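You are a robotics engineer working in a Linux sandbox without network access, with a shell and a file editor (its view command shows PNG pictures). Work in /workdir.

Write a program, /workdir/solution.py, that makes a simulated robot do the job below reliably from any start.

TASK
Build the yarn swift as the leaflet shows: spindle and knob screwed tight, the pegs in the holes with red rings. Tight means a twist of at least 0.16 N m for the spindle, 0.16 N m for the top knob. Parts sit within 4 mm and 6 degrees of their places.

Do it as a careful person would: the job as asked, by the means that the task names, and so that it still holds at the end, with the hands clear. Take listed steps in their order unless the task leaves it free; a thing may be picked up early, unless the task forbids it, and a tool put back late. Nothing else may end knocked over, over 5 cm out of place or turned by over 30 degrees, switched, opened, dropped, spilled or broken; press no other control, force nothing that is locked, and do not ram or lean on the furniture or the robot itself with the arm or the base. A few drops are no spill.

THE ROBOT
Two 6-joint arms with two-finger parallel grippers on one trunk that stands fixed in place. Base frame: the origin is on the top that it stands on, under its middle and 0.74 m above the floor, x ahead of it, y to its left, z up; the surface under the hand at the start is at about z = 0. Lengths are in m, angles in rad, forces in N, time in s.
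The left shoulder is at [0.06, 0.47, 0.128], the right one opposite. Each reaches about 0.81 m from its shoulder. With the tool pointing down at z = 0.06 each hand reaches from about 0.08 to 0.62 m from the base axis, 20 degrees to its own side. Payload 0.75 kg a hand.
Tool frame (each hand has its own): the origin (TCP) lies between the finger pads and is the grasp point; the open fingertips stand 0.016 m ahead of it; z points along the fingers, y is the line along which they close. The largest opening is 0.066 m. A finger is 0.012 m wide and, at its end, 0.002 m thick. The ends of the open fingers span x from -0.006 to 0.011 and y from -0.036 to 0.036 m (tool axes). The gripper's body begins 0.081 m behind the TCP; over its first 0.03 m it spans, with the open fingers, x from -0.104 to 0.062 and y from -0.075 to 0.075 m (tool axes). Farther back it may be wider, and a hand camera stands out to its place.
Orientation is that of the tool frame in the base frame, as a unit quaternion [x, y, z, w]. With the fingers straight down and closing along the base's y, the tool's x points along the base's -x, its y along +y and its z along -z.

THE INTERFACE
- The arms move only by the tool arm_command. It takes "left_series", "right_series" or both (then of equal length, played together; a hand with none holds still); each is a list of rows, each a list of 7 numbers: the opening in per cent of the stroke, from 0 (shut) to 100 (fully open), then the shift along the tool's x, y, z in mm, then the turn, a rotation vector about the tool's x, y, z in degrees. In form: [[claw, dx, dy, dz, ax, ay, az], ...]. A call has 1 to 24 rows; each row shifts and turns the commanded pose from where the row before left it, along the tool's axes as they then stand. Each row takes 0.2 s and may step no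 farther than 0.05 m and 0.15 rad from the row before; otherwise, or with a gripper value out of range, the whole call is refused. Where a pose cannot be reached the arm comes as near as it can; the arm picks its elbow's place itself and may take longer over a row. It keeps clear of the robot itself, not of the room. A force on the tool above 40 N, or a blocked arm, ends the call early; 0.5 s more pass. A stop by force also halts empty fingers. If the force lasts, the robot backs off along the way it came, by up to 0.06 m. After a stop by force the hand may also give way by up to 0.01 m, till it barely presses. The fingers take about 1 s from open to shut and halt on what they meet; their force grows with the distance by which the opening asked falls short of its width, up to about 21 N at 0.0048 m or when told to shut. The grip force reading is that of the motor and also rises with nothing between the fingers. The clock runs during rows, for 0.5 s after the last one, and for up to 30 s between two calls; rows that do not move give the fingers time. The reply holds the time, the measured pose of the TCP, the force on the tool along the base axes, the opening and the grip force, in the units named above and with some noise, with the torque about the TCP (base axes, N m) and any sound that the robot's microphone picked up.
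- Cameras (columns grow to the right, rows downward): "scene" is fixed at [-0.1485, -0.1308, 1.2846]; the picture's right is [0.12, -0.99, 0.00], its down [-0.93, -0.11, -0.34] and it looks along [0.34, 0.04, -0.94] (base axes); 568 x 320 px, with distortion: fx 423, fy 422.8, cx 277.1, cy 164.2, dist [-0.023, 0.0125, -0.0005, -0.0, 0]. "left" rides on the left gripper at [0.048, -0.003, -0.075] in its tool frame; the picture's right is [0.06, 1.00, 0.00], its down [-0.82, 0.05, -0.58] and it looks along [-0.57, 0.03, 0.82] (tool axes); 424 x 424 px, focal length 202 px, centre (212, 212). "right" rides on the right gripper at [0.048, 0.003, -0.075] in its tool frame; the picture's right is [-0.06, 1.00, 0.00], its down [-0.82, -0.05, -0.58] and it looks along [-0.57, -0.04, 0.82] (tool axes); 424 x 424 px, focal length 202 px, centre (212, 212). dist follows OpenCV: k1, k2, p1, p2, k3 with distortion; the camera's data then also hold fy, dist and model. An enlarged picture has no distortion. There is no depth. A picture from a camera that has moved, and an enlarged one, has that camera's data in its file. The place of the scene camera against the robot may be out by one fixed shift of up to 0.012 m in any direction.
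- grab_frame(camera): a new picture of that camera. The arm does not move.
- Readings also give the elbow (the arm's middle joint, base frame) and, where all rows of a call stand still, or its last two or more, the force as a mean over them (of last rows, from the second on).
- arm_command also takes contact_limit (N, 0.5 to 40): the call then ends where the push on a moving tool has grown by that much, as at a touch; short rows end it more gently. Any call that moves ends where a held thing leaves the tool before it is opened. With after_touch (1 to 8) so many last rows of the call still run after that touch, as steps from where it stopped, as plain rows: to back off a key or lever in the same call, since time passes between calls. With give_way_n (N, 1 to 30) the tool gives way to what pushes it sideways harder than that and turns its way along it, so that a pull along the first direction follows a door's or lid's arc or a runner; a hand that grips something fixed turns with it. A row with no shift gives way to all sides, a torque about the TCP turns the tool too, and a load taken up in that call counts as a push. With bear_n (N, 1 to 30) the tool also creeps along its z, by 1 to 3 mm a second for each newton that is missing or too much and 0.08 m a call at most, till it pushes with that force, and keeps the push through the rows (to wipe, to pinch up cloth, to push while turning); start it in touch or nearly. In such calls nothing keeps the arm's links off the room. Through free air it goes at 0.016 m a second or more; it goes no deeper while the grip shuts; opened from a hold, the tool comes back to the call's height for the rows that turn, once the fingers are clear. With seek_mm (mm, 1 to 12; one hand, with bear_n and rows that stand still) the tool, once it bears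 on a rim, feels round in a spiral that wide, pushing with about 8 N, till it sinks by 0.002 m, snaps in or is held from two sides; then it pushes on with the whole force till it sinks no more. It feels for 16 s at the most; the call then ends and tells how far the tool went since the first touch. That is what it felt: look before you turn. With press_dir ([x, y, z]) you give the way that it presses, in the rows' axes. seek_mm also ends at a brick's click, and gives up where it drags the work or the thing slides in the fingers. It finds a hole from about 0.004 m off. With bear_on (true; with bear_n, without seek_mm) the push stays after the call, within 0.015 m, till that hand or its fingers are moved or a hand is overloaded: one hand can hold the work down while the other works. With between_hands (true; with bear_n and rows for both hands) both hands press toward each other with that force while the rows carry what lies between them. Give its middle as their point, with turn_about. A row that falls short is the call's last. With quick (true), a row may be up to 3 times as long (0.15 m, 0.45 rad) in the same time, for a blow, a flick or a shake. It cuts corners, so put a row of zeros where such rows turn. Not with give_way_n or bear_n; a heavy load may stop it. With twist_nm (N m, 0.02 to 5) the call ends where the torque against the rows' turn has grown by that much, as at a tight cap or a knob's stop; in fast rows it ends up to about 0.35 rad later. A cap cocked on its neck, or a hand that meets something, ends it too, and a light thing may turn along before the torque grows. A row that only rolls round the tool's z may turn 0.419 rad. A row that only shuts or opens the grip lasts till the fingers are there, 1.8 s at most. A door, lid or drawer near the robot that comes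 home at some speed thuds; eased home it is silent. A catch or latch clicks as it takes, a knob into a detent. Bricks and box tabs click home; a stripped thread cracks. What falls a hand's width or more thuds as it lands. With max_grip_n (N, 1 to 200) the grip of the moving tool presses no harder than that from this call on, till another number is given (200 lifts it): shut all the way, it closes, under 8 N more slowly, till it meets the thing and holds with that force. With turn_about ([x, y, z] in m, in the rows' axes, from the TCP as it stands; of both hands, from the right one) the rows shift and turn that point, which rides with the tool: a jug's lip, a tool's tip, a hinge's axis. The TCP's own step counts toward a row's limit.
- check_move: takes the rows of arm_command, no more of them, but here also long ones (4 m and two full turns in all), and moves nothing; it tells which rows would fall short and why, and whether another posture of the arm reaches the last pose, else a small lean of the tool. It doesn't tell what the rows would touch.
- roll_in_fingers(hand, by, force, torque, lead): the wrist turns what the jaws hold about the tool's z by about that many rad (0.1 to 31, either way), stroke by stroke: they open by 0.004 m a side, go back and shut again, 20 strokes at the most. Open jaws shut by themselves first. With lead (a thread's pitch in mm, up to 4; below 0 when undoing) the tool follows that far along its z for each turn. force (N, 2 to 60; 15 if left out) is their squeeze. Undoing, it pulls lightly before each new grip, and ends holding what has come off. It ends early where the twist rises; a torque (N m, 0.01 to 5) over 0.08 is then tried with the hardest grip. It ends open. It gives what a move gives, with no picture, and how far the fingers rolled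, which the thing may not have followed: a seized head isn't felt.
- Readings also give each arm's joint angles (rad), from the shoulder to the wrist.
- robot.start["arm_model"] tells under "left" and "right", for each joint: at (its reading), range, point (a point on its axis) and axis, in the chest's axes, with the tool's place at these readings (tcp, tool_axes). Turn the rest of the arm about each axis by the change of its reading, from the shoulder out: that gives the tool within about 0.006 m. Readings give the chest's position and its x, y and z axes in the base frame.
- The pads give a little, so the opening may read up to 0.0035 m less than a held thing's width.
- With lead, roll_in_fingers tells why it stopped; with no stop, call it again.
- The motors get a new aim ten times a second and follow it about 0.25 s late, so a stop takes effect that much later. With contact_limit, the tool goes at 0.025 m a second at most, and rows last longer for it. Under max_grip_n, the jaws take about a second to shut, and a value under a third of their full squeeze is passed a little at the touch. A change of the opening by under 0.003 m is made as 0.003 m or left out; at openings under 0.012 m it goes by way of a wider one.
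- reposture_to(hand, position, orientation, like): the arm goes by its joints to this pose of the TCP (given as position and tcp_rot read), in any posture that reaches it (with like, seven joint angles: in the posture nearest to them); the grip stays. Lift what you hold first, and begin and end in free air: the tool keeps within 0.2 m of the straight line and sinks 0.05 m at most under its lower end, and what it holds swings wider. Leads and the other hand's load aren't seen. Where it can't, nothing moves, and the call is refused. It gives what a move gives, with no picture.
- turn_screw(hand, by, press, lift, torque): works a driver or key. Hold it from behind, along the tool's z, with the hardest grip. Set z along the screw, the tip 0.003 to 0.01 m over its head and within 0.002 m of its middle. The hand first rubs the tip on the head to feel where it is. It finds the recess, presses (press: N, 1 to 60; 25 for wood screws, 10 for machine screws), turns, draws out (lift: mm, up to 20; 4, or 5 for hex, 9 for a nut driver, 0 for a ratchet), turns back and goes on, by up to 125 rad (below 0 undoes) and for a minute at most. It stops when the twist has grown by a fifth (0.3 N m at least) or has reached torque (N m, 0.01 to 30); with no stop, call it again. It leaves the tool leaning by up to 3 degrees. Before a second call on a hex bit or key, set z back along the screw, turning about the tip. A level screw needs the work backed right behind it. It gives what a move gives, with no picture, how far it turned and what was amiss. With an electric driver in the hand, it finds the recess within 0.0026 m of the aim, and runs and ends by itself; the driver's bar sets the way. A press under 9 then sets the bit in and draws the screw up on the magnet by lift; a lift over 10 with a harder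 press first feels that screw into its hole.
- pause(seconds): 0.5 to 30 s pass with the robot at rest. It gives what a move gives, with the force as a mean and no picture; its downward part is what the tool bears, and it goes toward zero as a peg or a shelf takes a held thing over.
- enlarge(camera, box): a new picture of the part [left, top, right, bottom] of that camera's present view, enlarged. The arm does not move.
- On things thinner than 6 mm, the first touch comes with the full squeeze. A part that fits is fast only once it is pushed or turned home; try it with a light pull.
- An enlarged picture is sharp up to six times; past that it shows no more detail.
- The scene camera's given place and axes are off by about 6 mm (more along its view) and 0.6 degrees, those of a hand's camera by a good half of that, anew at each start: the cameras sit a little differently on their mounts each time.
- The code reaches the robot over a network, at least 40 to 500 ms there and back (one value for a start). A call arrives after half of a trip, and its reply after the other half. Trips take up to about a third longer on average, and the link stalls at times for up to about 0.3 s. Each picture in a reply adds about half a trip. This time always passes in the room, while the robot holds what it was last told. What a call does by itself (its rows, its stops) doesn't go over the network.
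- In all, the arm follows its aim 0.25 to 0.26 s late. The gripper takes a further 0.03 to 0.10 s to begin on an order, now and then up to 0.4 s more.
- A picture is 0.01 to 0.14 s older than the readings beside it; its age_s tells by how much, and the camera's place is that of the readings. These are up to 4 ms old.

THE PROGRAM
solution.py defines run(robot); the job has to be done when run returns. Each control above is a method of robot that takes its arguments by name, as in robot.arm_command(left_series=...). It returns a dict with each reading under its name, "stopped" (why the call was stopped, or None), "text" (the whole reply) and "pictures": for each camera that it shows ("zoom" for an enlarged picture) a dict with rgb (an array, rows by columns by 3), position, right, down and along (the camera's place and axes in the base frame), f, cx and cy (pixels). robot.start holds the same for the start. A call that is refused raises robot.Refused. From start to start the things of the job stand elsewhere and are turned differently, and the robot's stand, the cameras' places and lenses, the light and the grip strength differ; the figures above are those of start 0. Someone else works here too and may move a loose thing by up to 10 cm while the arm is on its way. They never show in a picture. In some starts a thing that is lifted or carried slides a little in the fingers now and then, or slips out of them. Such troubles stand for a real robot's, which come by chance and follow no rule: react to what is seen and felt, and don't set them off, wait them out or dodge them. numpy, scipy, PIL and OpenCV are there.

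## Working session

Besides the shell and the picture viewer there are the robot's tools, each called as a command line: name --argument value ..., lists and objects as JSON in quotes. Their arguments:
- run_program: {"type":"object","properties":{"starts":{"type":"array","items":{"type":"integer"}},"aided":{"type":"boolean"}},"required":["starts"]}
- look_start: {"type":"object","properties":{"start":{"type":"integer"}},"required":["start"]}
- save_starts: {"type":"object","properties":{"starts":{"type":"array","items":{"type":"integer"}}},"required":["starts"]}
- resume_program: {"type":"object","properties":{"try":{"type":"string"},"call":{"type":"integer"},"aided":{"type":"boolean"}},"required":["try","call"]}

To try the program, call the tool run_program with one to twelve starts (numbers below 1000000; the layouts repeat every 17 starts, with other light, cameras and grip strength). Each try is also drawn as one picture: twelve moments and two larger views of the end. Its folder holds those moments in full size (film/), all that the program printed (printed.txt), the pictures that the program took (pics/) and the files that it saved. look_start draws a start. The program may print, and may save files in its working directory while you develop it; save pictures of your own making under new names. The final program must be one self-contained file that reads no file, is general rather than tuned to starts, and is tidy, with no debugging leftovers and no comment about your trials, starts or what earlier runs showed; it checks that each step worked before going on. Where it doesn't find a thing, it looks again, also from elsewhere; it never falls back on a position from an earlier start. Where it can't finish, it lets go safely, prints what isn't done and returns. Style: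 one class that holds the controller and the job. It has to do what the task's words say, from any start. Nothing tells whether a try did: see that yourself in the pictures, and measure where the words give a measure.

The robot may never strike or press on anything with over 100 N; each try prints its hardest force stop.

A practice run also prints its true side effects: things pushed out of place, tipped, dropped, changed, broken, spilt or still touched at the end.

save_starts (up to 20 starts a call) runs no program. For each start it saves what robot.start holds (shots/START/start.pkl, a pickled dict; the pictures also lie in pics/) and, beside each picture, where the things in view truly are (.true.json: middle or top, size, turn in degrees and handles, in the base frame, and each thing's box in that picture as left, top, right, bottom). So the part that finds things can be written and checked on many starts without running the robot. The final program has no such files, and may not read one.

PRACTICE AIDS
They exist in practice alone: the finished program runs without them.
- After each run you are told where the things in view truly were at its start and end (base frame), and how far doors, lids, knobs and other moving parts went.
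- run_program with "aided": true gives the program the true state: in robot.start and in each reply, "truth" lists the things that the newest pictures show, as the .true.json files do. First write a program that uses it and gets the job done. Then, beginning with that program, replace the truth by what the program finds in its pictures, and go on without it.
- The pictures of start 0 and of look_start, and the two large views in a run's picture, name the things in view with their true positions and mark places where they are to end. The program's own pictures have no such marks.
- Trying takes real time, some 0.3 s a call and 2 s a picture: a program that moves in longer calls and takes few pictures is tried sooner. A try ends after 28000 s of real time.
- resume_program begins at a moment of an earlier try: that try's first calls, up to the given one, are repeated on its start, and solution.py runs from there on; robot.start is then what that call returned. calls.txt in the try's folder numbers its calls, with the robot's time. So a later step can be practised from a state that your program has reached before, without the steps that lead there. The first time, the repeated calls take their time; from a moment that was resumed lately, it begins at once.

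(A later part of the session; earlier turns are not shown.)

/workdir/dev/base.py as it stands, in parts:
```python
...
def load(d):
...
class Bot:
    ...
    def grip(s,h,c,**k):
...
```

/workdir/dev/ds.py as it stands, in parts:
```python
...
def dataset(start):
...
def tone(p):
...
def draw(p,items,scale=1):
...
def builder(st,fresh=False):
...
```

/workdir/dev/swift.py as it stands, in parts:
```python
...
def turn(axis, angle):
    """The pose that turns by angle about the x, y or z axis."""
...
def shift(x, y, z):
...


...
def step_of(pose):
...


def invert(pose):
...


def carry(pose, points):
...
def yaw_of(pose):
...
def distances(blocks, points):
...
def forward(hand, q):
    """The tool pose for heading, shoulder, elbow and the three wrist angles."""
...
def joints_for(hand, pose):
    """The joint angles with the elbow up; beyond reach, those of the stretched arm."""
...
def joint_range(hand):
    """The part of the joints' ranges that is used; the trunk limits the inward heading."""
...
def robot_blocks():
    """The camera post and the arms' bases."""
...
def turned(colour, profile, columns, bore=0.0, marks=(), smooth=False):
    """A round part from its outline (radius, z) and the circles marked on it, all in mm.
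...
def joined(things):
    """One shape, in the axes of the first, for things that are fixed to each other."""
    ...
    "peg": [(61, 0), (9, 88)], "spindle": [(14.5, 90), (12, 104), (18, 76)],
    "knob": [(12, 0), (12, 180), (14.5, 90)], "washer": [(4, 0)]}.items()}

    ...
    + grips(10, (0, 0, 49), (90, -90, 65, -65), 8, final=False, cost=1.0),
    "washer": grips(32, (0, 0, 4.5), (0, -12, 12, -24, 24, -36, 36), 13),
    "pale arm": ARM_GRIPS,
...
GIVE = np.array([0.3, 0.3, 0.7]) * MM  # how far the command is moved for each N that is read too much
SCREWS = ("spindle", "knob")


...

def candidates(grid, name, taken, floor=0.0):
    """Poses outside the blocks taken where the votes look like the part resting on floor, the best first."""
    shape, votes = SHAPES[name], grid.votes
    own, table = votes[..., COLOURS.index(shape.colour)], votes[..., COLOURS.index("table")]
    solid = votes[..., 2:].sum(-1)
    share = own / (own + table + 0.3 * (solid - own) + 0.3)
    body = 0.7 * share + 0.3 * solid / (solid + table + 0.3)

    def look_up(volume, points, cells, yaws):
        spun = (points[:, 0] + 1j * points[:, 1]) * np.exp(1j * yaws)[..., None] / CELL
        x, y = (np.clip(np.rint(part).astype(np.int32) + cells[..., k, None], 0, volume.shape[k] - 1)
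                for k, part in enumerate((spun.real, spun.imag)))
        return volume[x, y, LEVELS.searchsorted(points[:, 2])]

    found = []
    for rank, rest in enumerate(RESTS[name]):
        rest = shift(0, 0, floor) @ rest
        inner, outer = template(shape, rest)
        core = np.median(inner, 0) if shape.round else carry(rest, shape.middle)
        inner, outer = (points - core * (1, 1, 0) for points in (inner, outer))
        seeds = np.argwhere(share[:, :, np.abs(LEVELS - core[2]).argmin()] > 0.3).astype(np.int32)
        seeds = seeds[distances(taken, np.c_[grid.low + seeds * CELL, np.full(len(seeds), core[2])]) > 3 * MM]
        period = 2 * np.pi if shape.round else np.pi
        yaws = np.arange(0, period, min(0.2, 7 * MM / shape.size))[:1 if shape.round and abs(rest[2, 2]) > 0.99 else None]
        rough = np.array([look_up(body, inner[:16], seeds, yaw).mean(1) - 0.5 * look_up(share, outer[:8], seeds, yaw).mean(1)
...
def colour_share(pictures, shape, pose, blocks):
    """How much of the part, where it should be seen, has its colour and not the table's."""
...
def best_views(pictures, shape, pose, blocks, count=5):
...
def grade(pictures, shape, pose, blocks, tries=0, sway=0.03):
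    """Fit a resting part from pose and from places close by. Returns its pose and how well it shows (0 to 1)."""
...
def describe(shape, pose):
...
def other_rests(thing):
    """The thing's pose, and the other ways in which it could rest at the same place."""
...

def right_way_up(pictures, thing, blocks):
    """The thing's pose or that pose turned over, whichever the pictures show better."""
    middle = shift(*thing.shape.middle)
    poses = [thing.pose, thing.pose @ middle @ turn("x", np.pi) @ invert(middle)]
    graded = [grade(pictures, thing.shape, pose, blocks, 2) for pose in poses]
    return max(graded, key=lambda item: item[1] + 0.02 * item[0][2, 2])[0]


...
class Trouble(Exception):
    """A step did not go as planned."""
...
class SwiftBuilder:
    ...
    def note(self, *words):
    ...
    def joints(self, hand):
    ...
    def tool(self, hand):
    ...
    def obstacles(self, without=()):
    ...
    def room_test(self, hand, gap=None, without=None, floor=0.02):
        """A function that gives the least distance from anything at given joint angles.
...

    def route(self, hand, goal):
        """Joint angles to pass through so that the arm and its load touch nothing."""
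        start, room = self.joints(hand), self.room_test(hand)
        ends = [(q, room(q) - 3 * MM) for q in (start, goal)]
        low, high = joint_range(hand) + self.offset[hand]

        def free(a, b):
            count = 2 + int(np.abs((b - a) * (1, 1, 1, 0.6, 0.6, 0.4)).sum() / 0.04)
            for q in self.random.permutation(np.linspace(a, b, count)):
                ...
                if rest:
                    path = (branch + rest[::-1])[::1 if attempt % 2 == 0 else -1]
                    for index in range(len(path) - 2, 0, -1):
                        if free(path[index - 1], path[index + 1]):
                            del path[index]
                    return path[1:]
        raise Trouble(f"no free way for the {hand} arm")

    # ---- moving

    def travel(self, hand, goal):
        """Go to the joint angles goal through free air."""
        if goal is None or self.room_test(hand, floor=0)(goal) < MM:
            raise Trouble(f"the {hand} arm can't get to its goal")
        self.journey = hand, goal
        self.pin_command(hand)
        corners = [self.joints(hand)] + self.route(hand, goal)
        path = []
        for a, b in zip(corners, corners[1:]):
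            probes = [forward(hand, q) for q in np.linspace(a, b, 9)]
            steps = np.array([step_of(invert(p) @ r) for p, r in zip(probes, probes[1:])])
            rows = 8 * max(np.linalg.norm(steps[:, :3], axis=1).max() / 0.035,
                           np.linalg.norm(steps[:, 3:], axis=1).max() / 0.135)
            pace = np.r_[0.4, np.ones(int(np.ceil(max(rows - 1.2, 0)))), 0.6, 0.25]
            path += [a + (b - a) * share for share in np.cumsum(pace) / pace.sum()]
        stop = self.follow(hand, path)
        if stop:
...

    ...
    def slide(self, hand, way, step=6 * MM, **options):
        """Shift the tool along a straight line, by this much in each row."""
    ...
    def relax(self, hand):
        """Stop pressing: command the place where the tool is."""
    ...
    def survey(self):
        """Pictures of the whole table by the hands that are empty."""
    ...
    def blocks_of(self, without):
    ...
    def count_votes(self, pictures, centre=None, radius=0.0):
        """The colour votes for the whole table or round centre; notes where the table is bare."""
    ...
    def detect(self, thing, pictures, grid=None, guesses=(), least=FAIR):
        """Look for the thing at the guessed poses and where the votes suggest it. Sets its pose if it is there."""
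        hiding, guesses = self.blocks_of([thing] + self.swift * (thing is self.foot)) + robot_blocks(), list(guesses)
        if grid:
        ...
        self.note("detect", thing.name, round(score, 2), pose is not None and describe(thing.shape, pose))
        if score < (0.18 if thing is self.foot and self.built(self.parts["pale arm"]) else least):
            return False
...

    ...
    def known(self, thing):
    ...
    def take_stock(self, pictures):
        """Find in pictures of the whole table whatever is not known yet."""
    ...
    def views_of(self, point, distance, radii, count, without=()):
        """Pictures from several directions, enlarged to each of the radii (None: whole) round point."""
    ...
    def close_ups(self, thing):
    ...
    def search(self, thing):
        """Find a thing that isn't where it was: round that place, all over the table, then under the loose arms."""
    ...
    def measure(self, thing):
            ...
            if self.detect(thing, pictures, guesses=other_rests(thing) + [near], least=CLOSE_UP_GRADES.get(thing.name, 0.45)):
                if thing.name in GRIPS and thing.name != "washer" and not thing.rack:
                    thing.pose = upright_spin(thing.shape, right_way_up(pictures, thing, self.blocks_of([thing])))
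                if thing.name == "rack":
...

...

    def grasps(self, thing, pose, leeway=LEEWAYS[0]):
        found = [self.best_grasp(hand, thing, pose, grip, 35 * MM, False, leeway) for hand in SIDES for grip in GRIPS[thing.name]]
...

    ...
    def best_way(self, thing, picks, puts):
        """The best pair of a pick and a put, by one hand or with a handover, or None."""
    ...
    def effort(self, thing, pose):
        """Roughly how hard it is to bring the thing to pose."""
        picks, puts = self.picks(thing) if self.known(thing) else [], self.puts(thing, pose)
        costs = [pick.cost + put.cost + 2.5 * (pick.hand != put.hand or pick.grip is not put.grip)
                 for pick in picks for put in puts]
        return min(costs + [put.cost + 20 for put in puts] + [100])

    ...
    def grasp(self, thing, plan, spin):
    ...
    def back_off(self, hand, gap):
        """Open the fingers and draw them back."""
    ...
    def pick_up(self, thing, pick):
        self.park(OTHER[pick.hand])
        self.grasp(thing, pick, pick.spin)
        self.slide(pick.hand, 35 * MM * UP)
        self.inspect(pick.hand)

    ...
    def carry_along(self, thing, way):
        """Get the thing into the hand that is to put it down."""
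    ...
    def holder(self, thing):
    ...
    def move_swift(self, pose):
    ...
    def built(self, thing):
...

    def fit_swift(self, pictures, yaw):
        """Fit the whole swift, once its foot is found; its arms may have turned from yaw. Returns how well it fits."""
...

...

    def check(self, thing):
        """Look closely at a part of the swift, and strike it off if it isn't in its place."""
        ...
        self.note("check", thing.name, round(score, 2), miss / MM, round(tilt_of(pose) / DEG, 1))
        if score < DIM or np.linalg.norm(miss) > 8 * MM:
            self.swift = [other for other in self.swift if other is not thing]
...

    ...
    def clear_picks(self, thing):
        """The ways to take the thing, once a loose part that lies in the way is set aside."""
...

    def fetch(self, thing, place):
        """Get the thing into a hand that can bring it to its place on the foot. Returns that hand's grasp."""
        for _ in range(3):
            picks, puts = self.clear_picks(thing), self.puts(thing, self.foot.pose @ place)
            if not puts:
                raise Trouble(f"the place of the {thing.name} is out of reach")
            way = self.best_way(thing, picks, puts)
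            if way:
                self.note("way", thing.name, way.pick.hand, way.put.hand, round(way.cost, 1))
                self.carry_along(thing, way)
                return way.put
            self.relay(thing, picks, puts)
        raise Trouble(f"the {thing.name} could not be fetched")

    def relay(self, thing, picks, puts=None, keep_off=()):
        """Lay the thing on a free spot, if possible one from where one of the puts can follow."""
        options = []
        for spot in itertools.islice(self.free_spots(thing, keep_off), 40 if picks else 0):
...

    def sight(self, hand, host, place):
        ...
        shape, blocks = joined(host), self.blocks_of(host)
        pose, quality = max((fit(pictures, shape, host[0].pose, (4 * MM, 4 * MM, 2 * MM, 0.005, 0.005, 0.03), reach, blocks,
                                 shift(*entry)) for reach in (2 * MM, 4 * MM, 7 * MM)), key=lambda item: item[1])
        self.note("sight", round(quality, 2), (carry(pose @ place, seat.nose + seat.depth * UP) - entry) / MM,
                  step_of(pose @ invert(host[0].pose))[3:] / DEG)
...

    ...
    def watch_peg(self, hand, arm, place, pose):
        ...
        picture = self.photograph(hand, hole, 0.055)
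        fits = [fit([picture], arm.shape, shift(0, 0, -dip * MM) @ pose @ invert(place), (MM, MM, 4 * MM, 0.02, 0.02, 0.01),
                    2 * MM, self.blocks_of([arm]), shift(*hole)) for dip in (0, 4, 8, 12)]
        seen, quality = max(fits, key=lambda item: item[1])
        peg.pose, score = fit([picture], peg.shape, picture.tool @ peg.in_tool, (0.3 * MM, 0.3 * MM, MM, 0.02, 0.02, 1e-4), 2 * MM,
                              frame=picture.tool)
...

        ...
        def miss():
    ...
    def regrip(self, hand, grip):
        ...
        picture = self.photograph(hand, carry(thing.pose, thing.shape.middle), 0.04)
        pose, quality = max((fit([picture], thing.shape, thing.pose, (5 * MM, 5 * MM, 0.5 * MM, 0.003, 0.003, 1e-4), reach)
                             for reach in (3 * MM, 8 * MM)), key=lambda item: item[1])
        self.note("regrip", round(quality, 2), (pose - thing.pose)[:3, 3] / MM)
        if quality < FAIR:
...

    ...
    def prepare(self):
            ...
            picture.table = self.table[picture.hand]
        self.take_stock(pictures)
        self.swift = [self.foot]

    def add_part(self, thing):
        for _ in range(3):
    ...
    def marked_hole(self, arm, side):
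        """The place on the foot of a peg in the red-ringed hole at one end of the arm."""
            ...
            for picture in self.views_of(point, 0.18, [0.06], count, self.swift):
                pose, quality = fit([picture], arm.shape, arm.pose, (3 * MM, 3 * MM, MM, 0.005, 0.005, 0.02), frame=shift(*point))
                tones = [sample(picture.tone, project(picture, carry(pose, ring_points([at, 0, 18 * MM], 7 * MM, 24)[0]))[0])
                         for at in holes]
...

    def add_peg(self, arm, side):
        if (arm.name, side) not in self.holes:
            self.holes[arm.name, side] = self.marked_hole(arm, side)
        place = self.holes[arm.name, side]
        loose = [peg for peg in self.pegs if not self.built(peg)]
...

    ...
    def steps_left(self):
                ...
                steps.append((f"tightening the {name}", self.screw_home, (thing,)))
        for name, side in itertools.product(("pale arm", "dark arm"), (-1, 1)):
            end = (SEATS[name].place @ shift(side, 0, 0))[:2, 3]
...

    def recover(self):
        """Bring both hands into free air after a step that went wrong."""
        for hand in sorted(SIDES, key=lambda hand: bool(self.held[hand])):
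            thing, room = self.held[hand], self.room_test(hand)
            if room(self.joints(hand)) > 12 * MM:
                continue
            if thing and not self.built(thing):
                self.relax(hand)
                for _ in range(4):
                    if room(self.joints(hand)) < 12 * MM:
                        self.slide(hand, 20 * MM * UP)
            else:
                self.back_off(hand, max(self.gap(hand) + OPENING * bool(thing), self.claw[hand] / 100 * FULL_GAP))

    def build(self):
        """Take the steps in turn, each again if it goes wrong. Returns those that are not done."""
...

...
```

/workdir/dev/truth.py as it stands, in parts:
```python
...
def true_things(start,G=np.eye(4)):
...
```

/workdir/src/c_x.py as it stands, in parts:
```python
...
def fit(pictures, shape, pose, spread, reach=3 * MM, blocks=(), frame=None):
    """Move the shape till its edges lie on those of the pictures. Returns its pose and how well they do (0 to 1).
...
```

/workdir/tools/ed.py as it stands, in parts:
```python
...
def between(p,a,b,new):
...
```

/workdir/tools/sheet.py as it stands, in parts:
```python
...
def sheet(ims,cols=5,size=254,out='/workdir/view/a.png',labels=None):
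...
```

View /workdir/view/a.png

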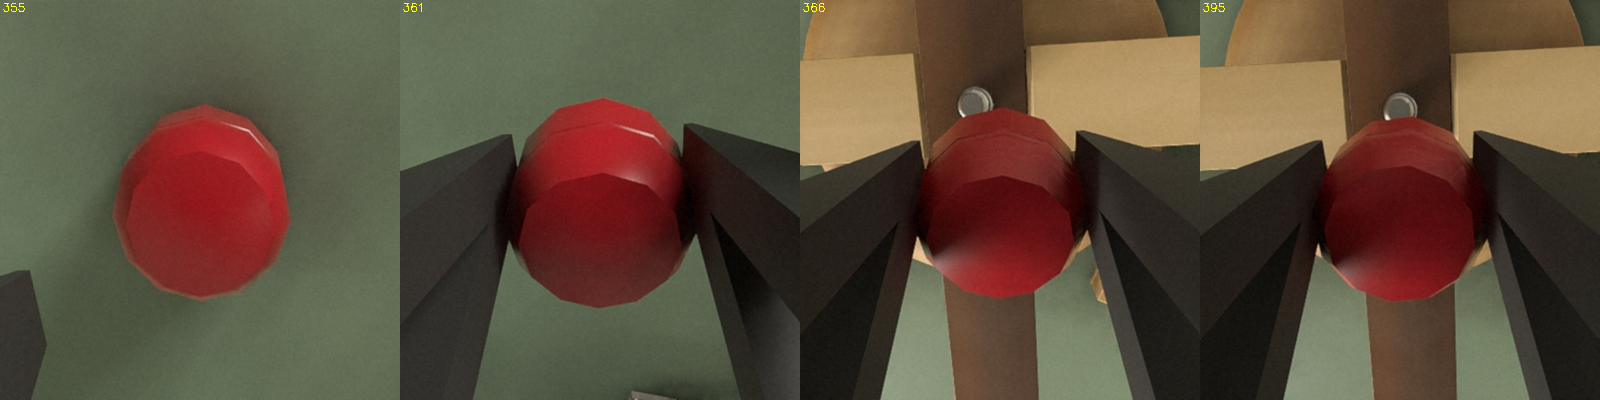

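```bash
cd /workdir; cat > /tmp/e.py <<'E'
from tools.ed import *
# C: routes
between('d_motion','    def route(self','    # ---- moving','''    def route(self, hand, goal, margin):
        """Joint angles to pass through so that the arm and its load keep this far from everything, or None."""
        start, room = self.joints(hand), self.room_test(hand)
        ends = [(q, room(q) - 3 * MM) for q in (start, goal)]
        low, high = joint_range(hand) + self.offset[hand]

        def free(a, b):
            count = 2 + int(np.abs((b - a) * (1, 1, 1, 0.6, 0.6, 0.4)).sum() / 0.04)
            for q in self.random.permutation(np.linspace(a, b, count)):
                if room(q) < min(margin, *(need + 1.5 * margin * np.abs(q - end).max() for end, need in ends)):
                    return False
            return True

        def shifted(q, way):
            return np.clip(joints_for(hand, shift(*way) @ forward(hand, q)), low, high)

        if free(start, goal):
            return [goal]
        trees = [[[start]], [[goal]]]
        for attempt in range(300):
            near, far = trees[attempt % 2], trees[1 - attempt % 2]
            if attempt < 8:
                q = shifted(near[0][0], 0.04 * (1 + attempt // 2) * UP)
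            elif attempt > 40 and attempt % 3 == 0:
                way = self.random.normal(size=3) * (0.06, 0.06, 0.01) if len(near) < 4 else self.random.uniform(0, 0.15) * UP
                q = shifted(near[self.random.integers(len(near))][-1], way)
            else:
                q = shifted(start + self.random.uniform() * (goal - start), self.random.uniform(0, 0.2) * UP)
                q = np.clip(q + self.random.normal(size=6) * (0.2, 0.1, 0.1, 0.2, 0.2, 0.6), low, high)
            nearest = [sorted(tree, key=lambda branch: np.abs(branch[-1] - q).sum())[:3] for tree in (near, far)]
            branch = next((branch + [q] for branch in nearest[0] if free(branch[-1], q)), None)
            if branch:
                near.append(branch)
                rest = next((rest for rest in nearest[1] if free(rest[-1], q)), None)
                if rest:
                    path = (branch + rest[::-1])[::1 if attempt % 2 == 0 else -1]
                    for index in range(len(path) - 2, 0, -1):
                        if free(path[index - 1], path[index + 1]):
                            del path[index]
                    return path[1:]
        return None

''')
sub('d_motion','''        corners = [self.joints(hand)] + self.route(hand, goal)
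        path = []
''','''        corners = self.route(hand, goal, TRAVEL_ROOM) or self.route(hand, goal, TRAVEL_ROOM / 3)
        if not corners:
            raise Trouble(f"no free way for the {hand} arm")
        corners, path = [self.joints(hand)] + corners, []
''')
sub('f_plan','''    def grasps(self, thing''','''    def headroom(self, thing):
        """How far, up to 0.1 m, the thing can be lifted straight up."""
        skin, blocks = carry(thing.pose, thing.shape.skin), self.obstacles([thing])
        least = min(distances(blocks, skin).min() - 2 * MM, 10 * MM)
        return next((rise for rise in np.arange(10, 100, 5) * MM if distances(blocks, skin + (rise + 5 * MM) * UP).min() < least), 0.1)

    def grasps(self, thing''')
sub('g_handle','''        self.grasp(thing, pick, pick.spin)
        self.slide(pick.hand, 35 * MM * UP)''','''        rise = min(self.headroom(thing), 35 * MM)
        self.grasp(thing, pick, pick.spin)
        self.slide(pick.hand, rise * UP)''')
sub('f_plan','''        return min(costs + [put.cost + 20 for put in puts] + [100])''','''        return min(costs + [put.cost + 20 for put in puts] + [100]) + 4 * (bool(picks) and self.headroom(thing) < 0.1)''')
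sub('f_plan','''        picks, puts = self.picks(thing) if self.known(thing) else [], self.puts(thing, pose)''','''        picks, puts = self.picks(thing) if self.known(thing) else [], self.puts(thing, pose)''')
between('i_run','    def recover','    def build(self','''    def recover(self):
        """Bring both hands into free air after a step that went wrong."""
        for hand in sorted(SIDES, key=lambda hand: bool(self.held[hand])):
            thing, room = self.held[hand], self.room_test(hand)
            if thing and not self.built(thing):
                for _ in range(4):
                    now, above = (room(joints_for(hand, shift(*up * UP) @ self.tool(hand))) for up in (0, 20 * MM))
                    if now < 14 * MM and above > now - 3 * MM:
                        self.relax(hand)
                        self.slide(hand, 20 * MM * UP)
            elif room(self.joints(hand)) < 12 * MM:
                self.back_off(hand, max(self.gap(hand) + OPENING * bool(thing), self.claw[hand] / 100 * FULL_GAP))

''')
# fetch with the measured hold
between('h_job','    def fetch(self','    def relay(self','''    def fetch(self, thing, place):
        """Get the thing into a hand that can bring it to its place on the foot. Returns that hand's grasp."""
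        for _ in range(6):
            picks, puts = self.clear_picks(thing), self.puts(thing, self.foot.pose @ place)
            if not puts:
                raise Trouble(f"the place of the {thing.name} is out of reach")
            way = self.best_way(thing, picks, puts)
            if not way:
                self.relay(thing, picks, puts)
            elif self.holder(thing) == way.put.hand:
                return way.put
            else:
                self.note("way", thing.name, way.pick.hand, way.put.hand, round(way.cost, 1))
                self.carry_along(thing, way)
        raise Trouble(f"the {thing.name} could not be fetched")

''')
# D: the swift
between('h_job','    def fit_swift(self','    def check(self','''    def fit_swift(self, pictures, places):
        """Fit the whole swift from the first of these places that suits; its arms may have turned. Returns how well."""
        shape, yaw, best = joined(self.swift), yaw_of(self.foot.pose), (None, 0.0)
        turning = [thing for thing in self.swift if thing.name in ARMS]
        spread = (4 * MM, 4 * MM, 2 * MM, 0.002, 0.002, 0.05 * bool(turning))
        for place, turns in itertools.product(places, [[0], range(-90, 90, 3)][:1 + bool(turning)]):
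            pose = max((shift(*place[:2], 0) @ turn("z", yaw + angle * DEG) for angle in turns), key=lambda pose: sum(
                colour_share(pictures, thing.shape, pose @ thing.place, ()) for thing in turning))
            for reach in (5 * MM, 10 * MM):
                best = max(best, fit(pictures, shape, pose, spread, reach, frame=pose), key=lambda item: item[1])
            if best[1] > CLEAR:
                break
        self.note("swift", round(best[1], 2), best[0] is not None and step_of(invert(self.foot.pose) @ best[0])[[0, 1, 2, 5]] / (MM, MM, MM, DEG))
        if best[1] > 0.42:
            self.move_swift(best[0])
        return best[1] > 0.42

    def swift_places(self, grid):
        """Where the votes suggest the swift's foot or the middle of its pale arm."""
        taken = self.blocks_of(self.swift) + robot_blocks() + self.furniture
        poses = candidates(grid, "foot", taken)[:3]
        if self.built(self.parts["pale arm"]):
            poses += candidates(grid, "pale arm", taken, SEATS["pale arm"].place[2, 3] - 12 * MM, 1)[:3]
        return [pose[:3, 3] for pose in poses]

    def locate_swift(self):
        """Measure where the swift stands and how it is turned, and see that the newest part is still on."""
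        for attempt in range(4):
            pictures, centre = self.close_ups(self.foot), self.foot.pose[:3, 3]
            if self.fit_swift(pictures, [centre]):
                last = self.swift[-1]
                if last is not self.foot and not last.tight and grade(pictures, last.shape, last.pose, self.blocks_of([last]))[1] < DIM:
                    self.check(last)
                return
            if attempt > 0:
                pictures += self.views_of(centre + 0.04 * UP, 0.3, [None], 4, self.swift) if attempt == 1 else self.survey()
            self.fit_swift(best_views(pictures, self.foot.shape, self.foot.pose, (), 6),
                           self.swift_places(self.count_votes(pictures, centre, 0.35)))
        raise Trouble("the swift can't be made out")

''')
sub('c_y','def candidates(grid, name, taken, floor=0.0):','def candidates(grid, name, taken, floor=0.0, rests=None):')
sub('c_y','enumerate(RESTS[name]):\n        rest = shift','enumerate(RESTS[name][:rests]):\n        rest = shift')
sub('b_shapes','SCREWS = ("spindle", "knob")','SCREWS = ("spindle", "knob")\nARMS = ("pale arm", "dark arm")')
sub('e_find','''self.blocks_of([thing] + self.swift * (thing is self.foot)) + robot_blocks()''','''self.blocks_of([thing]) + robot_blocks()''')
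sub('e_find','''score < (0.18 if thing is self.foot and self.built(self.parts["pale arm"]) else least):''','''score < least:''')
E
tools/py /tmp/e.py; grep -n "self.swift = \|self.search(self.foot)\|known(self.foot)" src/*.py
```

```text
src/d_motion.py:72:        self.swift = []  # those that are built in, in their order
src/h_job.py:63:            self.swift = [other for other in self.swift if other is not thing]
src/h_job.py:368:        self.swift = [self.foot]
```

```bash
cd /workdir; cat > /tmp/e.py <<'E'
from tools.ed import *
sub('h_job','''        self.take_stock(pictures)
        self.swift = [self.foot]''','''        self.take_stock(pictures)
        if not self.known(self.foot):
            self.search(self.foot)
        self.swift = [self.foot]''')
sub('h_job','''        pose, quality = max((fit(pictures, shape, host[0].pose, (4 * MM, 4 * MM, 2 * MM, 0.005, 0.005, 0.03), reach, blocks,
                                 shift(*entry)) for reach in (2 * MM, 4 * MM, 7 * MM)), key=lambda item: item[1])
''','''        guesses = [host[0].pose @ turn("y", tilt) for tilt in ROCKING[:1 if host[0] is self.foot else None]]
        pose, quality = best_fit(pictures, shape, guesses, (4 * MM, 4 * MM, 2 * MM, 0.005, 0.005, 0.03), (2, 4, 7), blocks, shift(*entry))
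''')
sub('h_job','''        fits = [fit([picture], arm.shape, shift(0, 0, -dip * MM) @ pose @ invert(place), (MM, MM, 4 * MM, 0.02, 0.02, 0.01),
                    2 * MM, self.blocks_of([arm]), shift(*hole)) for dip in (0, 4, 8, 12)]
        seen, quality = max(fits, key=lambda item: item[1])
''','''        guesses = [shift(0, 0, -dip * MM) @ pose @ invert(place) for dip in (0, 4, 8, 12)]
        seen, quality = best_fit([picture], arm.shape, guesses, (MM, MM, 4 * MM, 0.02, 0.02, 0.01), (2,), self.blocks_of([arm]), shift(*hole))
''')
sub('h_job','''        pose, quality = max((fit([picture], thing.shape, thing.pose, (5 * MM, 5 * MM, 0.5 * MM, 0.003, 0.003, 1e-4), reach)
                             for reach in (3 * MM, 8 * MM)), key=lambda item: item[1])
''','''        pose, quality = best_fit([picture], thing.shape, [thing.pose], (5 * MM, 5 * MM, 0.5 * MM, 0.003, 0.003, 1e-4), (3, 8))
''')
sub('h_job','''            for reach in (5 * MM, 10 * MM):
                best = max(best, fit(pictures, shape, pose, spread, reach, frame=pose), key=lambda item: item[1])
''','''            best = max(best, best_fit(pictures, shape, [pose], spread, (5, 10), frame=pose), key=lambda item: item[1])
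''')
sub('h_job','''                pose, quality = fit([picture], arm.shape, arm.pose, (3 * MM, 3 * MM, MM, 0.005, 0.005, 0.02), frame=shift(*point))
''','''                pose, quality = best_fit([picture], arm.shape, [arm.pose @ turn("y", tilt) for tilt in ROCKING],
                                         (3 * MM, 3 * MM, MM, 0.005, 0.005, 0.02), (3, 6), frame=shift(*point))
''')
open('/workdir/src/c_x.py','a').write('''

def best_fit(pictures, shape, poses, spread, reaches, blocks=(), frame=None):
    """The best of the fits from each of the poses and with each of the reaches (mm); near ties go to the earlier one."""
    fits = [fit(pictures, shape, pose, spread, reach * MM, blocks, frame) for pose in poses for reach in reaches]
    return next(item for item in fits if item[1] >= max(quality for _, quality in fits) - 0.005)
''')
sub('b_shapes','ARMS = (','ROCKING = (0, -2 * DEG, 2 * DEG)  # how an arm may tilt on the spindle\nARMS = (')
sub('h_job','''        if (arm.name, side) not in self.holes:
            self.holes[arm.name, side] = self.marked_hole(arm, side)
''','''        for name, end in itertools.product(ARMS, (-1, 1)):
            if (name, end) not in self.holes:
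                self.holes[name, end] = self.marked_hole(self.parts[name], end)
''')
sub('h_job','itertools.product(("pale arm", "dark arm"), (-1, 1))','itertools.product(ARMS, (-1, 1))')
sub('h_job','if score < DIM or np.linalg.norm(miss) > 8 * MM:','if score < DIM or np.linalg.norm(miss) > 8 * MM or miss[2] > 3.5 * MM:')
# G washer on edge
sub('b_shapes','"washer": [(4, 0)]}','"washer": [(4, 0), (16, 90)]}')
sub('b_shapes','(0, -12, 12, -24, 24, -36, 36), 13),','(0, -12, 12, -24, 24, -36, 36, -48, 48), 13),')
between('c_y','def right_way_up',None,'''def turned_over(thing):
    middle = shift(*thing.shape.middle)
    return thing.pose @ middle @ turn("x", np.pi) @ invert(middle)


def right_way_up(pictures, thing, blocks):
    """The thing's pose or that pose turned over, whichever the pictures show better."""
    graded = [grade(pictures, thing.shape, pose, blocks, 2) for pose in (thing.pose, turned_over(thing))]
    return max(graded, key=lambda item: item[1] + 0.02 * item[0][2, 2])[0]
''')
sub('e_find','''                if thing.name in GRIPS and thing.name != "washer" and not thing.rack:
''','''                if thing.name == "washer":  # both faces are alike
                    thing.pose = min(thing.pose, turned_over(thing), key=lambda pose: min(
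                        [grasp.cost for grasp in self.grasps(thing, pose)] + [99 - pose[2, 2]]))
                elif thing.name in GRIPS and not thing.rack:
''')
E
tools/py /tmp/e.py; cat /tmp/t7.py; ls /tmp/b*.pkl; ls runs | tr '\n' ' ' | cut -c1-1500
```

```text
from dev.ds import *
import time
for st in map(int,sys.argv[1:]):
    b=builder(st); d=dataset(st); b.swift=[b.foot]; t0=time.time(); line=f'{st} L{st%17}'; TT=true_things(st,d['G'])[0]
    for n,_,pics in d['close']:
        if n in b.parts and b.known(b.parts[n]) and pics:
            t=b.parts[n]; P=[tone(p) for p in pics]
            for p in P: p.table=b.table[p.hand]
            log=[]; b.note=lambda *w:log.append(w)
            ok=b.detect(t,P,guesses=other_rests(t),least=CLOSE_UP_GRADES.get(n,.45))
            if ok and n!='washer': t.pose=upright_spin(t.shape,right_way_up(P,t,b.blocks_of([t])))
            T=[u for u in TT if u.name==n][0]; line+=f' {n[:2]}{log[-1][2]}'
            if abs(tilt_of(t.pose)/DEG-T.raw['tilt'])>5: line+=f'(tilt {tilt_of(t.pose)/DEG:.0f} vs {T.raw["tilt"]})'
    if not b.can_screw(b.foot.pose,4*MM):
        h,tool,way=b.best_shove(); line+=f' SHOVE {h} {way*1000} tilt {180-tilt_of(tool)/DEG:.0f}'; b.foot.pose=shift(*way-0.012*unit(way))@b.foot.pose
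    F=shift(*b.foot.pose[:3,3])
    for n in ('spindle','washer','pale arm','dark arm','knob'):
        t=b.parts[n]; t0=time.time()
        if n=='pale arm': yaw=b.cross_yaw(); F=F@turn('z',yaw); line+=f' | cross {log[-1][1][0]:.1f} {yaw/DEG:.0f} {time.time()-t0:.0f}s'; t0=time.time()
        seat=F@SEATS[n].place; picks=b.picks(t) if b.known(t) else []; puts=b.puts(t,seat); w=b.best_way(t,picks,puts)
        line+=f' | {n[:4]} '+(f'{fmt(w.pick)}>{fmt(w.put)}' if w else f'NONE {len(picks)},{len(puts)}')
        if picks: line+=f' o{(picks[0].gap-picks[0].grip.width)*1000:.0f}'*int(picks[0].gap-picks[0].grip.width<.015)
        b.carry_along=lambda t,w:None; b.put_down=lambda h,p:None
        try:
            if picks and puts and not w: b.relay(t,picks,puts); line+=f' via {log[-1][2:]}'
            if n=='washer' and st in (19,21):
                for a in (b.parts['dark arm'],b.parts['pale arm']): b.relay(a,b.picks(a),None,[block(a.pose,(-0.23,0.23),(-0.04,0.04),(-0.03,0.03))]); line+=f' aside {log[-1][2:]}'
        except Trouble as e: line+=f' {e}'
        line+=f' {time.time()-t0:.0f}s'*(time.time()-t0>3); t.pose=seat
    print(line,flush=True)
/tmp/b18.pkl
/tmp/b19.pkl
/tmp/b21.pkl
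/tmp/b22.pkl
/tmp/b24.pkl
/tmp/b26.pkl
/tmp/b27.pkl
/tmp/b28.pkl
/tmp/b30.pkl
/tmp/b31.pkl
/tmp/b32.pkl
/tmp/b33.pkl
002_start0 003_start0 005_start0 005_start17 005_start6 006_start0 007_start0 008_start0 008_start17 009_start0 010_start0 011_start0 011_start6 012_start0 013_start0 014_start0 015_start0 016_start0 017_start0 018_start1 019_start0 020_start0 021_start18 021_start19 021_start21 021_start22 021_start24 021_start26 021_start27 021_start28 021_start30 021_start31 021_start32 021_start33 022_start0 022_start18 022_start22 022_start32 023_start0 024_start0 025_start0 026_start0 027_start0 028_start0 029_start51 029_start52 029_start53 029_start54 029_start55 029_start56 030_start57 030_start58 030_start59 030_start60 030_start61 030_start62 030_start69 030_start71 
```

```bash
cd /workdir; (tools/py /tmp/t7.py 18 19 21 22 24 26 > /tmp/o1 2>&1 &  sleep 2; OMP_NUM_THREADS=1 OPENBLAS_NUM_THREADS=1 PYTHONPATH=/workdir python /tmp/t7.py 27 28 30 31 32 33 > /tmp/o2 2>&1; wait); cat /tmp/o1 /tmp/o2 | cut -c1-420
```

```text
18 L1 sp0.48 wa0.79 pa0.57 da0.62 kn0.56 | spin l1:0.5>r0:0.7 | wash r3:0.9>r3:0.6 | cross 2.6 128 20s | pale r0:0.3>r0:0.3 | dark r1:0.4>r1:0.5 | knob r0:0.4>r0:0.9
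19 L2 wa0.66 sp0.47 pa0.73 da0.77 kn0.59 | spin l4:0.5>r0:0.6 | wash NONE 0,13 aside (array([ 0.14, -0.3 ,  0.  ]), 'right', 'right') aside (array([0.18, 0.06, 0.  ]), 'left', 'left') 4s | cross 4.5 92 7s | pale l5:1.5>l5:0.9 | dark r1:0.4>r1:0.5 | knob r0:0.4>r0:0.9
21 L4 wa0.0(tilt 13 vs 0) sp0.51 pa0.58 da0.67 kn0.62 | spin l1:0.5>r0:0.8 | wash l5:0.6>l5:1.0 aside (array([0.22, 0.16, 0.  ]), 'right', 'right') aside (array([0.24, 0.16, 0.  ]), 'right', 'right') | cross 4.0 124 14s | pale r0:0.3>r0:0.3 | dark r1:0.4>r1:0.5 | knob r0:0.5>r0:1.0
22 L5 wa0.73 sp0.47 pa0.7 da0.7 kn0.62 | spin l1:0.5>r0:0.7 | wash l6:0.9>l6:0.9 | cross 2.8 128 13s | pale r0:0.3>r0:0.3 | dark r1:0.5>r1:0.5 | knob NONE 3,1 via (array([ 0.24, -0.54,  0.  ]), 'right', 'right')
24 L7 wa0.8 sp0.48 pa0.71 da0.69 kn0.62 | spin NONE 5,1 via (array([0.2 , 0.04, 0.01]), 'right', 'right') | wash l3:0.7>l3:1.0 | cross 3.3 88 12s | pale r0:0.3>r0:0.4 | dark r1:0.5>r1:0.5 | knob r0:0.6>r0:1.1
26 L9 wa0.74 sp0.44 pa0.79 da0.76 kn0.58 | spin NONE 4,1 via (array([0.31, 0.17, 0.01]), 'left', 'left') 4s | wash l4:0.9>l4:1.1 | cross 3.2 108 7s | pale r0:0.3>r0:0.4 | dark r1:0.4>r1:0.6 | knob r0:0.4>r0:1.2
Traceback (most recent call last):
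  File "/tmp/t7.py", line 1, in <module>
    from dev.ds import *
  File "/workdir/dev/ds.py", line 3, in <module>
    from truth import *
  File "/workdir/dev/truth.py", line 2, in <module>
    from swift import *
  File "/workdir/dev/swift.py", line 13, in <module>
    import cv2
ModuleNotFoundError: No module named 'cv2'
```

```bash
cd /workdir; cat > /tmp/a2.py <<'E'
from dev.ds import *
ims=[];lab=[]
for st in (31,32):
    b=builder(st); d=dataset(st); TT=true_things(st,d['G'])[0]
    for n,_,pics in d['close']:
        if n in ARMS:
            t=b.parts[n]; P=[tone(p) for p in pics]
            for p in P: p.table=b.table[p.hand]
            T=[u for u in TT if u.name==n][0]
            print(st,n,'true',T.raw['centre'],T.raw['yaw'],T.raw['tilt'],T.raw.get('size'),'first',describe(t.shape,t.pose))
            for pose in other_rests(t):
                q,s=grade(P,t.shape,pose,b.blocks_of([t]),2); print('   ',describe(t.shape,pose)[[2,4]],describe(t.shape,q),round(s,2))
            if (st,n) in ((31,'dark arm'),(32,'pale arm')): ims+=[p.rgb for p in P]; lab+=[f'{st}{n}']*len(P)
sheet(ims,4,400,labels=lab)
E
tools/py /tmp/t7.py 27 28 30 31 32 33 > /tmp/o2 2>&1 & sleep 3; cd /workdir; tools/py /tmp/a2.py; wait; cut -c1-420 /tmp/o2
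```

```text
31 pale arm true [0.369, -0.12, 0.021] -87.0 0 [0.4, 0.03, 0.018] first [ 364.4 -118.1   17.9   93.5    0.8]
    [17.9  0.8] [ 364.4 -117.6   17.5   93.2    1. ] 0.66
    [21.  0.] [ 364.4 -117.6   17.5   93.2    1. ] 0.66
    [9. 0.] [ 364.4 -117.6   17.4   93.2    1. ] 0.66
    [27. 90.] [ 363.2 -118.1   20.2   93.4   85.2] 0.25
    [27. 90.] [ 359.2 -118.1   13.4   93.5   91.6] 0.32
    [15. 90.] [ 362.6 -117.7   18.3   93.9   85.2] 0.26
    [15. 90.] [ 359.9 -118.    11.8   93.3   98.2] 0.36
    [18. 30.] [ 364.2 -117.7   18.2   94.1   15.1] 0.44
    [18. 30.] [ 364.1 -117.7   18.5   93.3   22.8] 0.35
    [ 21. 180.] [ 364.6 -117.6   18.    93.4  179.2] 0.63
    [  9. 180.] [ 364.1 -119.1   15.8   93.1  178.1] 0.54
31 dark arm true [0.47, -0.046, 0.015] -87.0 90 [0.4, 0.03, 0.018] first [470.6 -43.    5.6  93.8   1.7]
    [5.6 1.7] [471.3 -42.4   4.5  93.4   1.9] 0.3
    [21.  0.] [470.3 -44.   20.4  93.8   1.4] 0.17
    [9. 0.] [470.8 -43.9   6.1  93.3   1. ] 0.29
    [27. 90.] [470.9 -43.5  24.4  94.9  89.9] 0.18
    [27. 90.] [469.  -43.1  27.1  94.6  91.3] 0.21
    [15. 90.] [470.8 -43.5  14.   93.4  91.6] 0.21
    [15. 90.] [474.4 -42.6  10.7  94.1  90.2] 0.27
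    [18. 30.] [472.3 -44.1  15.6  93.1  32.5] 0.21
    [18. 30.] [470.  -38.3  16.1  92.3  30. ] 0.19
    [ 21. 180.] [470.1 -43.4  20.2  93.4 178.6] 0.17
    [  9. 180.] [471.1 -44.    8.7  93.6 176.1] 0.21
32 pale arm true [0.428, -0.31, 0.021] -98.0 0 [0.4, 0.03, 0.018] first [ 426.3 -315.1   22.5   81.7    0.1]
    [22.5  0.1] [ 425.9 -315.1   22.3   81.8    2.4] 0.66
    [21.  0.] [ 426.  -315.1   22.3   81.8    1.8] 0.65
    [9. 0.] [ 426.1 -315.1   22.2   81.8    0.9] 0.66
    [27. 90.] [ 432.6 -316.7   18.1   81.8   86.3] 0.42
    [27. 90.] [ 427.1 -315.1   25.    80.2   87.9] 0.19
    [15. 90.] [ 432.3 -315.8   15.3   81.8   90.8] 0.41
    [15. 90.] [ 420.2 -314.1   15.3   81.8   93.1] 0.54
    [18. 30.] [ 425.9 -315.1   20.6   81.5   28.9] 0.33
    [18. 30.] [ 426.4 -315.1   22.1   81.7    7.9] 0.6
    [ 21. 180.] [ 426.3 -314.7   14.    81.9  176.4] 0.72
    [  9. 180.] [ 426.3 -315.1   13.8   81.8  177.7] 0.65
32 dark arm true [0.492, -0.318, 0.021] -98.0 0 [0.4, 0.03, 0.018] first [ 489.8 -324.6   22.4   81.9    0.8]
    [22.4  0.8] [ 489.2 -324.4   23.4   81.9    1.1] 0.74
    [21.  0.] [ 489.2 -324.4   23.3   81.9    1. ] 0.74
    [9. 0.] [ 493.3 -327.2   12.3   82.7    2.6] 0.39
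    [27. 90.] [ 488.5 -324.4   31.1   80.6   89. ] 0.27
    [27. 90.] [ 491.3 -325.3   24.6   80.2   91.7] 0.3
    [15. 90.] [ 491.6 -324.4    7.3   80.1   91.2] 0.25
    [15. 90.] [ 487.1 -323.    11.4   81.4   93.3] 0.28
    [18. 30.] [ 490.1 -324.3   21.5   82.    20.7] 0.43
    [18. 30.] [ 491.7 -324.3   22.9   81.8   22.3] 0.55
    [ 21. 180.] [ 489.4 -324.5   22.7   81.8  178.8] 0.49
    [  9. 180.] [ 489.4 -324.9    7.1   81.7  177.1] 0.25
27 L10 wa0.86 sp0.51 pa0.7 da0.73 kn0.57 SHOVE right [38.02  0.    0.  ] tilt 35 | spin NONE 1,1 via (array([0.14, 0.17, 0.01]), 'left', 'left') 4s | wash l2:0.6>l2:0.8 | cross 3.4 128 8s | pale r0:0.4>r0:0.4 | dark r1:0.4>r1:0.6 | knob NONE 4,1 via (array([ 0.34, -0.34,  0.  ]), 'right', 'right')
28 L11 wa0.76 sp0.47 pa0.76 da0.78 kn0.57 | spin l4:1.1>r0:0.8 | wash l2:0.6>l2:0.8 | cross 3.7 112 16s | pale r0:0.3>r0:0.4 | dark r1:0.5>r1:0.6 | knob NONE 3,1 via (array([ 0.2 , -0.28,  0.  ]), 'right', 'right')
30 L13 wa0.65 pa0.66 da0.72 sp0.45 kn0.52 | spin NONE 1,1 o13 via (array([ 0.17, -0.09,  0.01]), 'right', 'right') 7s | wash r1:0.9>r1:0.5 | cross 2.7 64 20s | pale r0:0.3>r0:0.2 | dark r1:0.3>r1:0.5 | knob r0:0.5>r0:1.0
31 L14 wa0.76 sp0.45 pa0.66 da0.35(tilt 2 vs 90) kn0.54 | spin l2:0.6>r0:0.9 | wash l4:0.7>l4:0.9 | cross 12.1 0 11s | pale r1:0.4>r1:0.4 | dark l5:8.1>l5:1.1 o8 | knob NONE 3,1 via (array([ 0.3 , -0.18,  0.  ]), 'right', 'right')
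32 L15 wa0.82 sp0.5 pa0.66(tilt 176 vs 0) da0.74 kn0.65 | spin l1:0.5>r0:0.6 | wash r6:1.0>r6:0.8 | cross 5.5 96 4s | pale NONE 4,6 via (array([0.44, 0.  , 0.  ]), 'right', 'left') | dark r1:0.3>r1:0.5 | knob r0:0.5>r0:1.0
33 L16 wa0.81 sp0.47 pa0.71 da0.68 kn0.65 | spin l1:0.7>r0:0.7 | wash l4:0.7>l4:0.8 | cross 3.5 124 10s | pale r0:0.8>r0:0.3 o9 | dark r1:0.4>r1:0.5 | knob r0:0.4>r0:0.9
```

View /workdir/view/a.png

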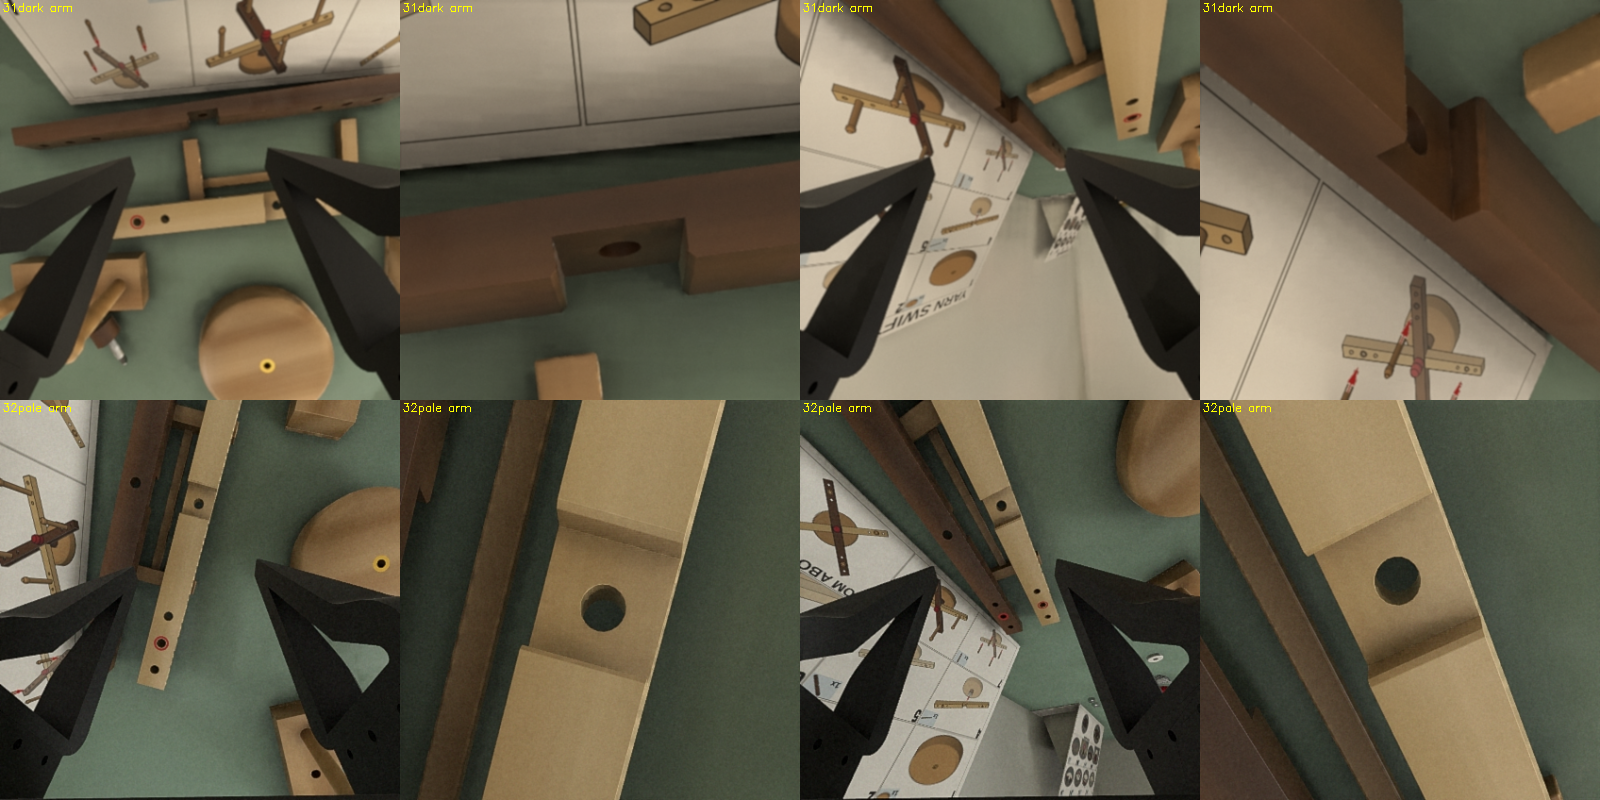

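```bash
cd /workdir; cat > /tmp/a3.py <<'E'
from dev.ds import *
for s in (14,31):
    for f in glob.glob(f'/workdir/shots/{s}/pics/*scene.true.json'):
        for t in json.load(open(f))['things']:
            if 'arm' in t['name'] or 'leaflet' in t['name'] or 'stand' in t['name'] or 'rest' in t['name']: print(s,t['name'],t['centre'],t['size'],t['yaw'],t['tilt'])
st=31; b=builder(st); d=dataset(st); TT=true_things(st,d['G'])[0]
for f in b.furniture: print(invert(f[0]),f[1])
t=b.parts['dark arm']; T=[u for u in TT if u.name==t.name][0]
P=[tone(p) for n,_,pics in d['close'] if n==t.name for p in pics]
for p in P: p.table=b.table[p.hand]
M=shift(*t.shape.middle); ims=[]
for pose in (T.pose,T.pose@M@turn('x',np.pi)@invert(M)):
    q,s=grade(P,t.shape,pose,b.blocks_of([t]),4); print(describe(t.shape,pose),describe(t.shape,q),s,colour_share(P,t.shape,q,b.blocks_of([t])))
    ims+=[draw(p,[(t.shape,q)],2) for p in P]
    t.pose=q; print([ (fmt(g),round(g.gap-g.grip.width,3)) for g in b.picks(t)])
sheet(ims,4,400)
E
tools/py /tmp/a3.py
```

```text
14 pale arm [0.369, -0.12, 0.021] [0.4, 0.03, 0.018] -87.0 0
14 dark arm [0.47, -0.046, 0.015] [0.4, 0.03, 0.018] -87.0 90
14 arm rest [0.401, -0.118, 0.006] [0.186, 0.1, 0.012] -87.0 0
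14 leaflet [0.596, -0.104, 0.133] [0.42, 0.193, 0.265] -89.0 0
31 pale arm [0.369, -0.12, 0.021] [0.4, 0.03, 0.018] -87.0 0
31 dark arm [0.47, -0.046, 0.015] [0.4, 0.03, 0.018] -87.0 90
31 arm rest [0.401, -0.118, 0.006] [0.186, 0.1, 0.012] -87.0 0
31 leaflet [0.596, -0.104, 0.133] [0.42, 0.193, 0.265] -89.0 0
[[ 0.02  0.51 -0.86  0.57]
 [-1.    0.01 -0.02 -0.1 ]
 [ 0.    0.86  0.51 -0.07]
 [ 0.    0.    0.    1.  ]] [0.24 0.36 0.1 ]
[470.6 -40.8  15.  -86.3  90. ] [473.9 -52.5  10.7 -85.6  86.6] 0.21059348692298566 0.8993055555555556
[('r10:3.6', 0.013), ('l8:3.7', 0.013), ('l12:3.8', 0.013)]
[470.6 -40.8  15.  -86.3  90. ] [470.2 -43.   14.7 -86.7  91.2] 0.19180087791443803 0.939751146037983
[('l13:2.0', 0.013), ('r12:2.0', 0.013), ('r8:2.2', 0.013), ('r11:2.5', 0.013), ('l9:2.5', 0.013), ('r6:3.8', 0.013)]
```

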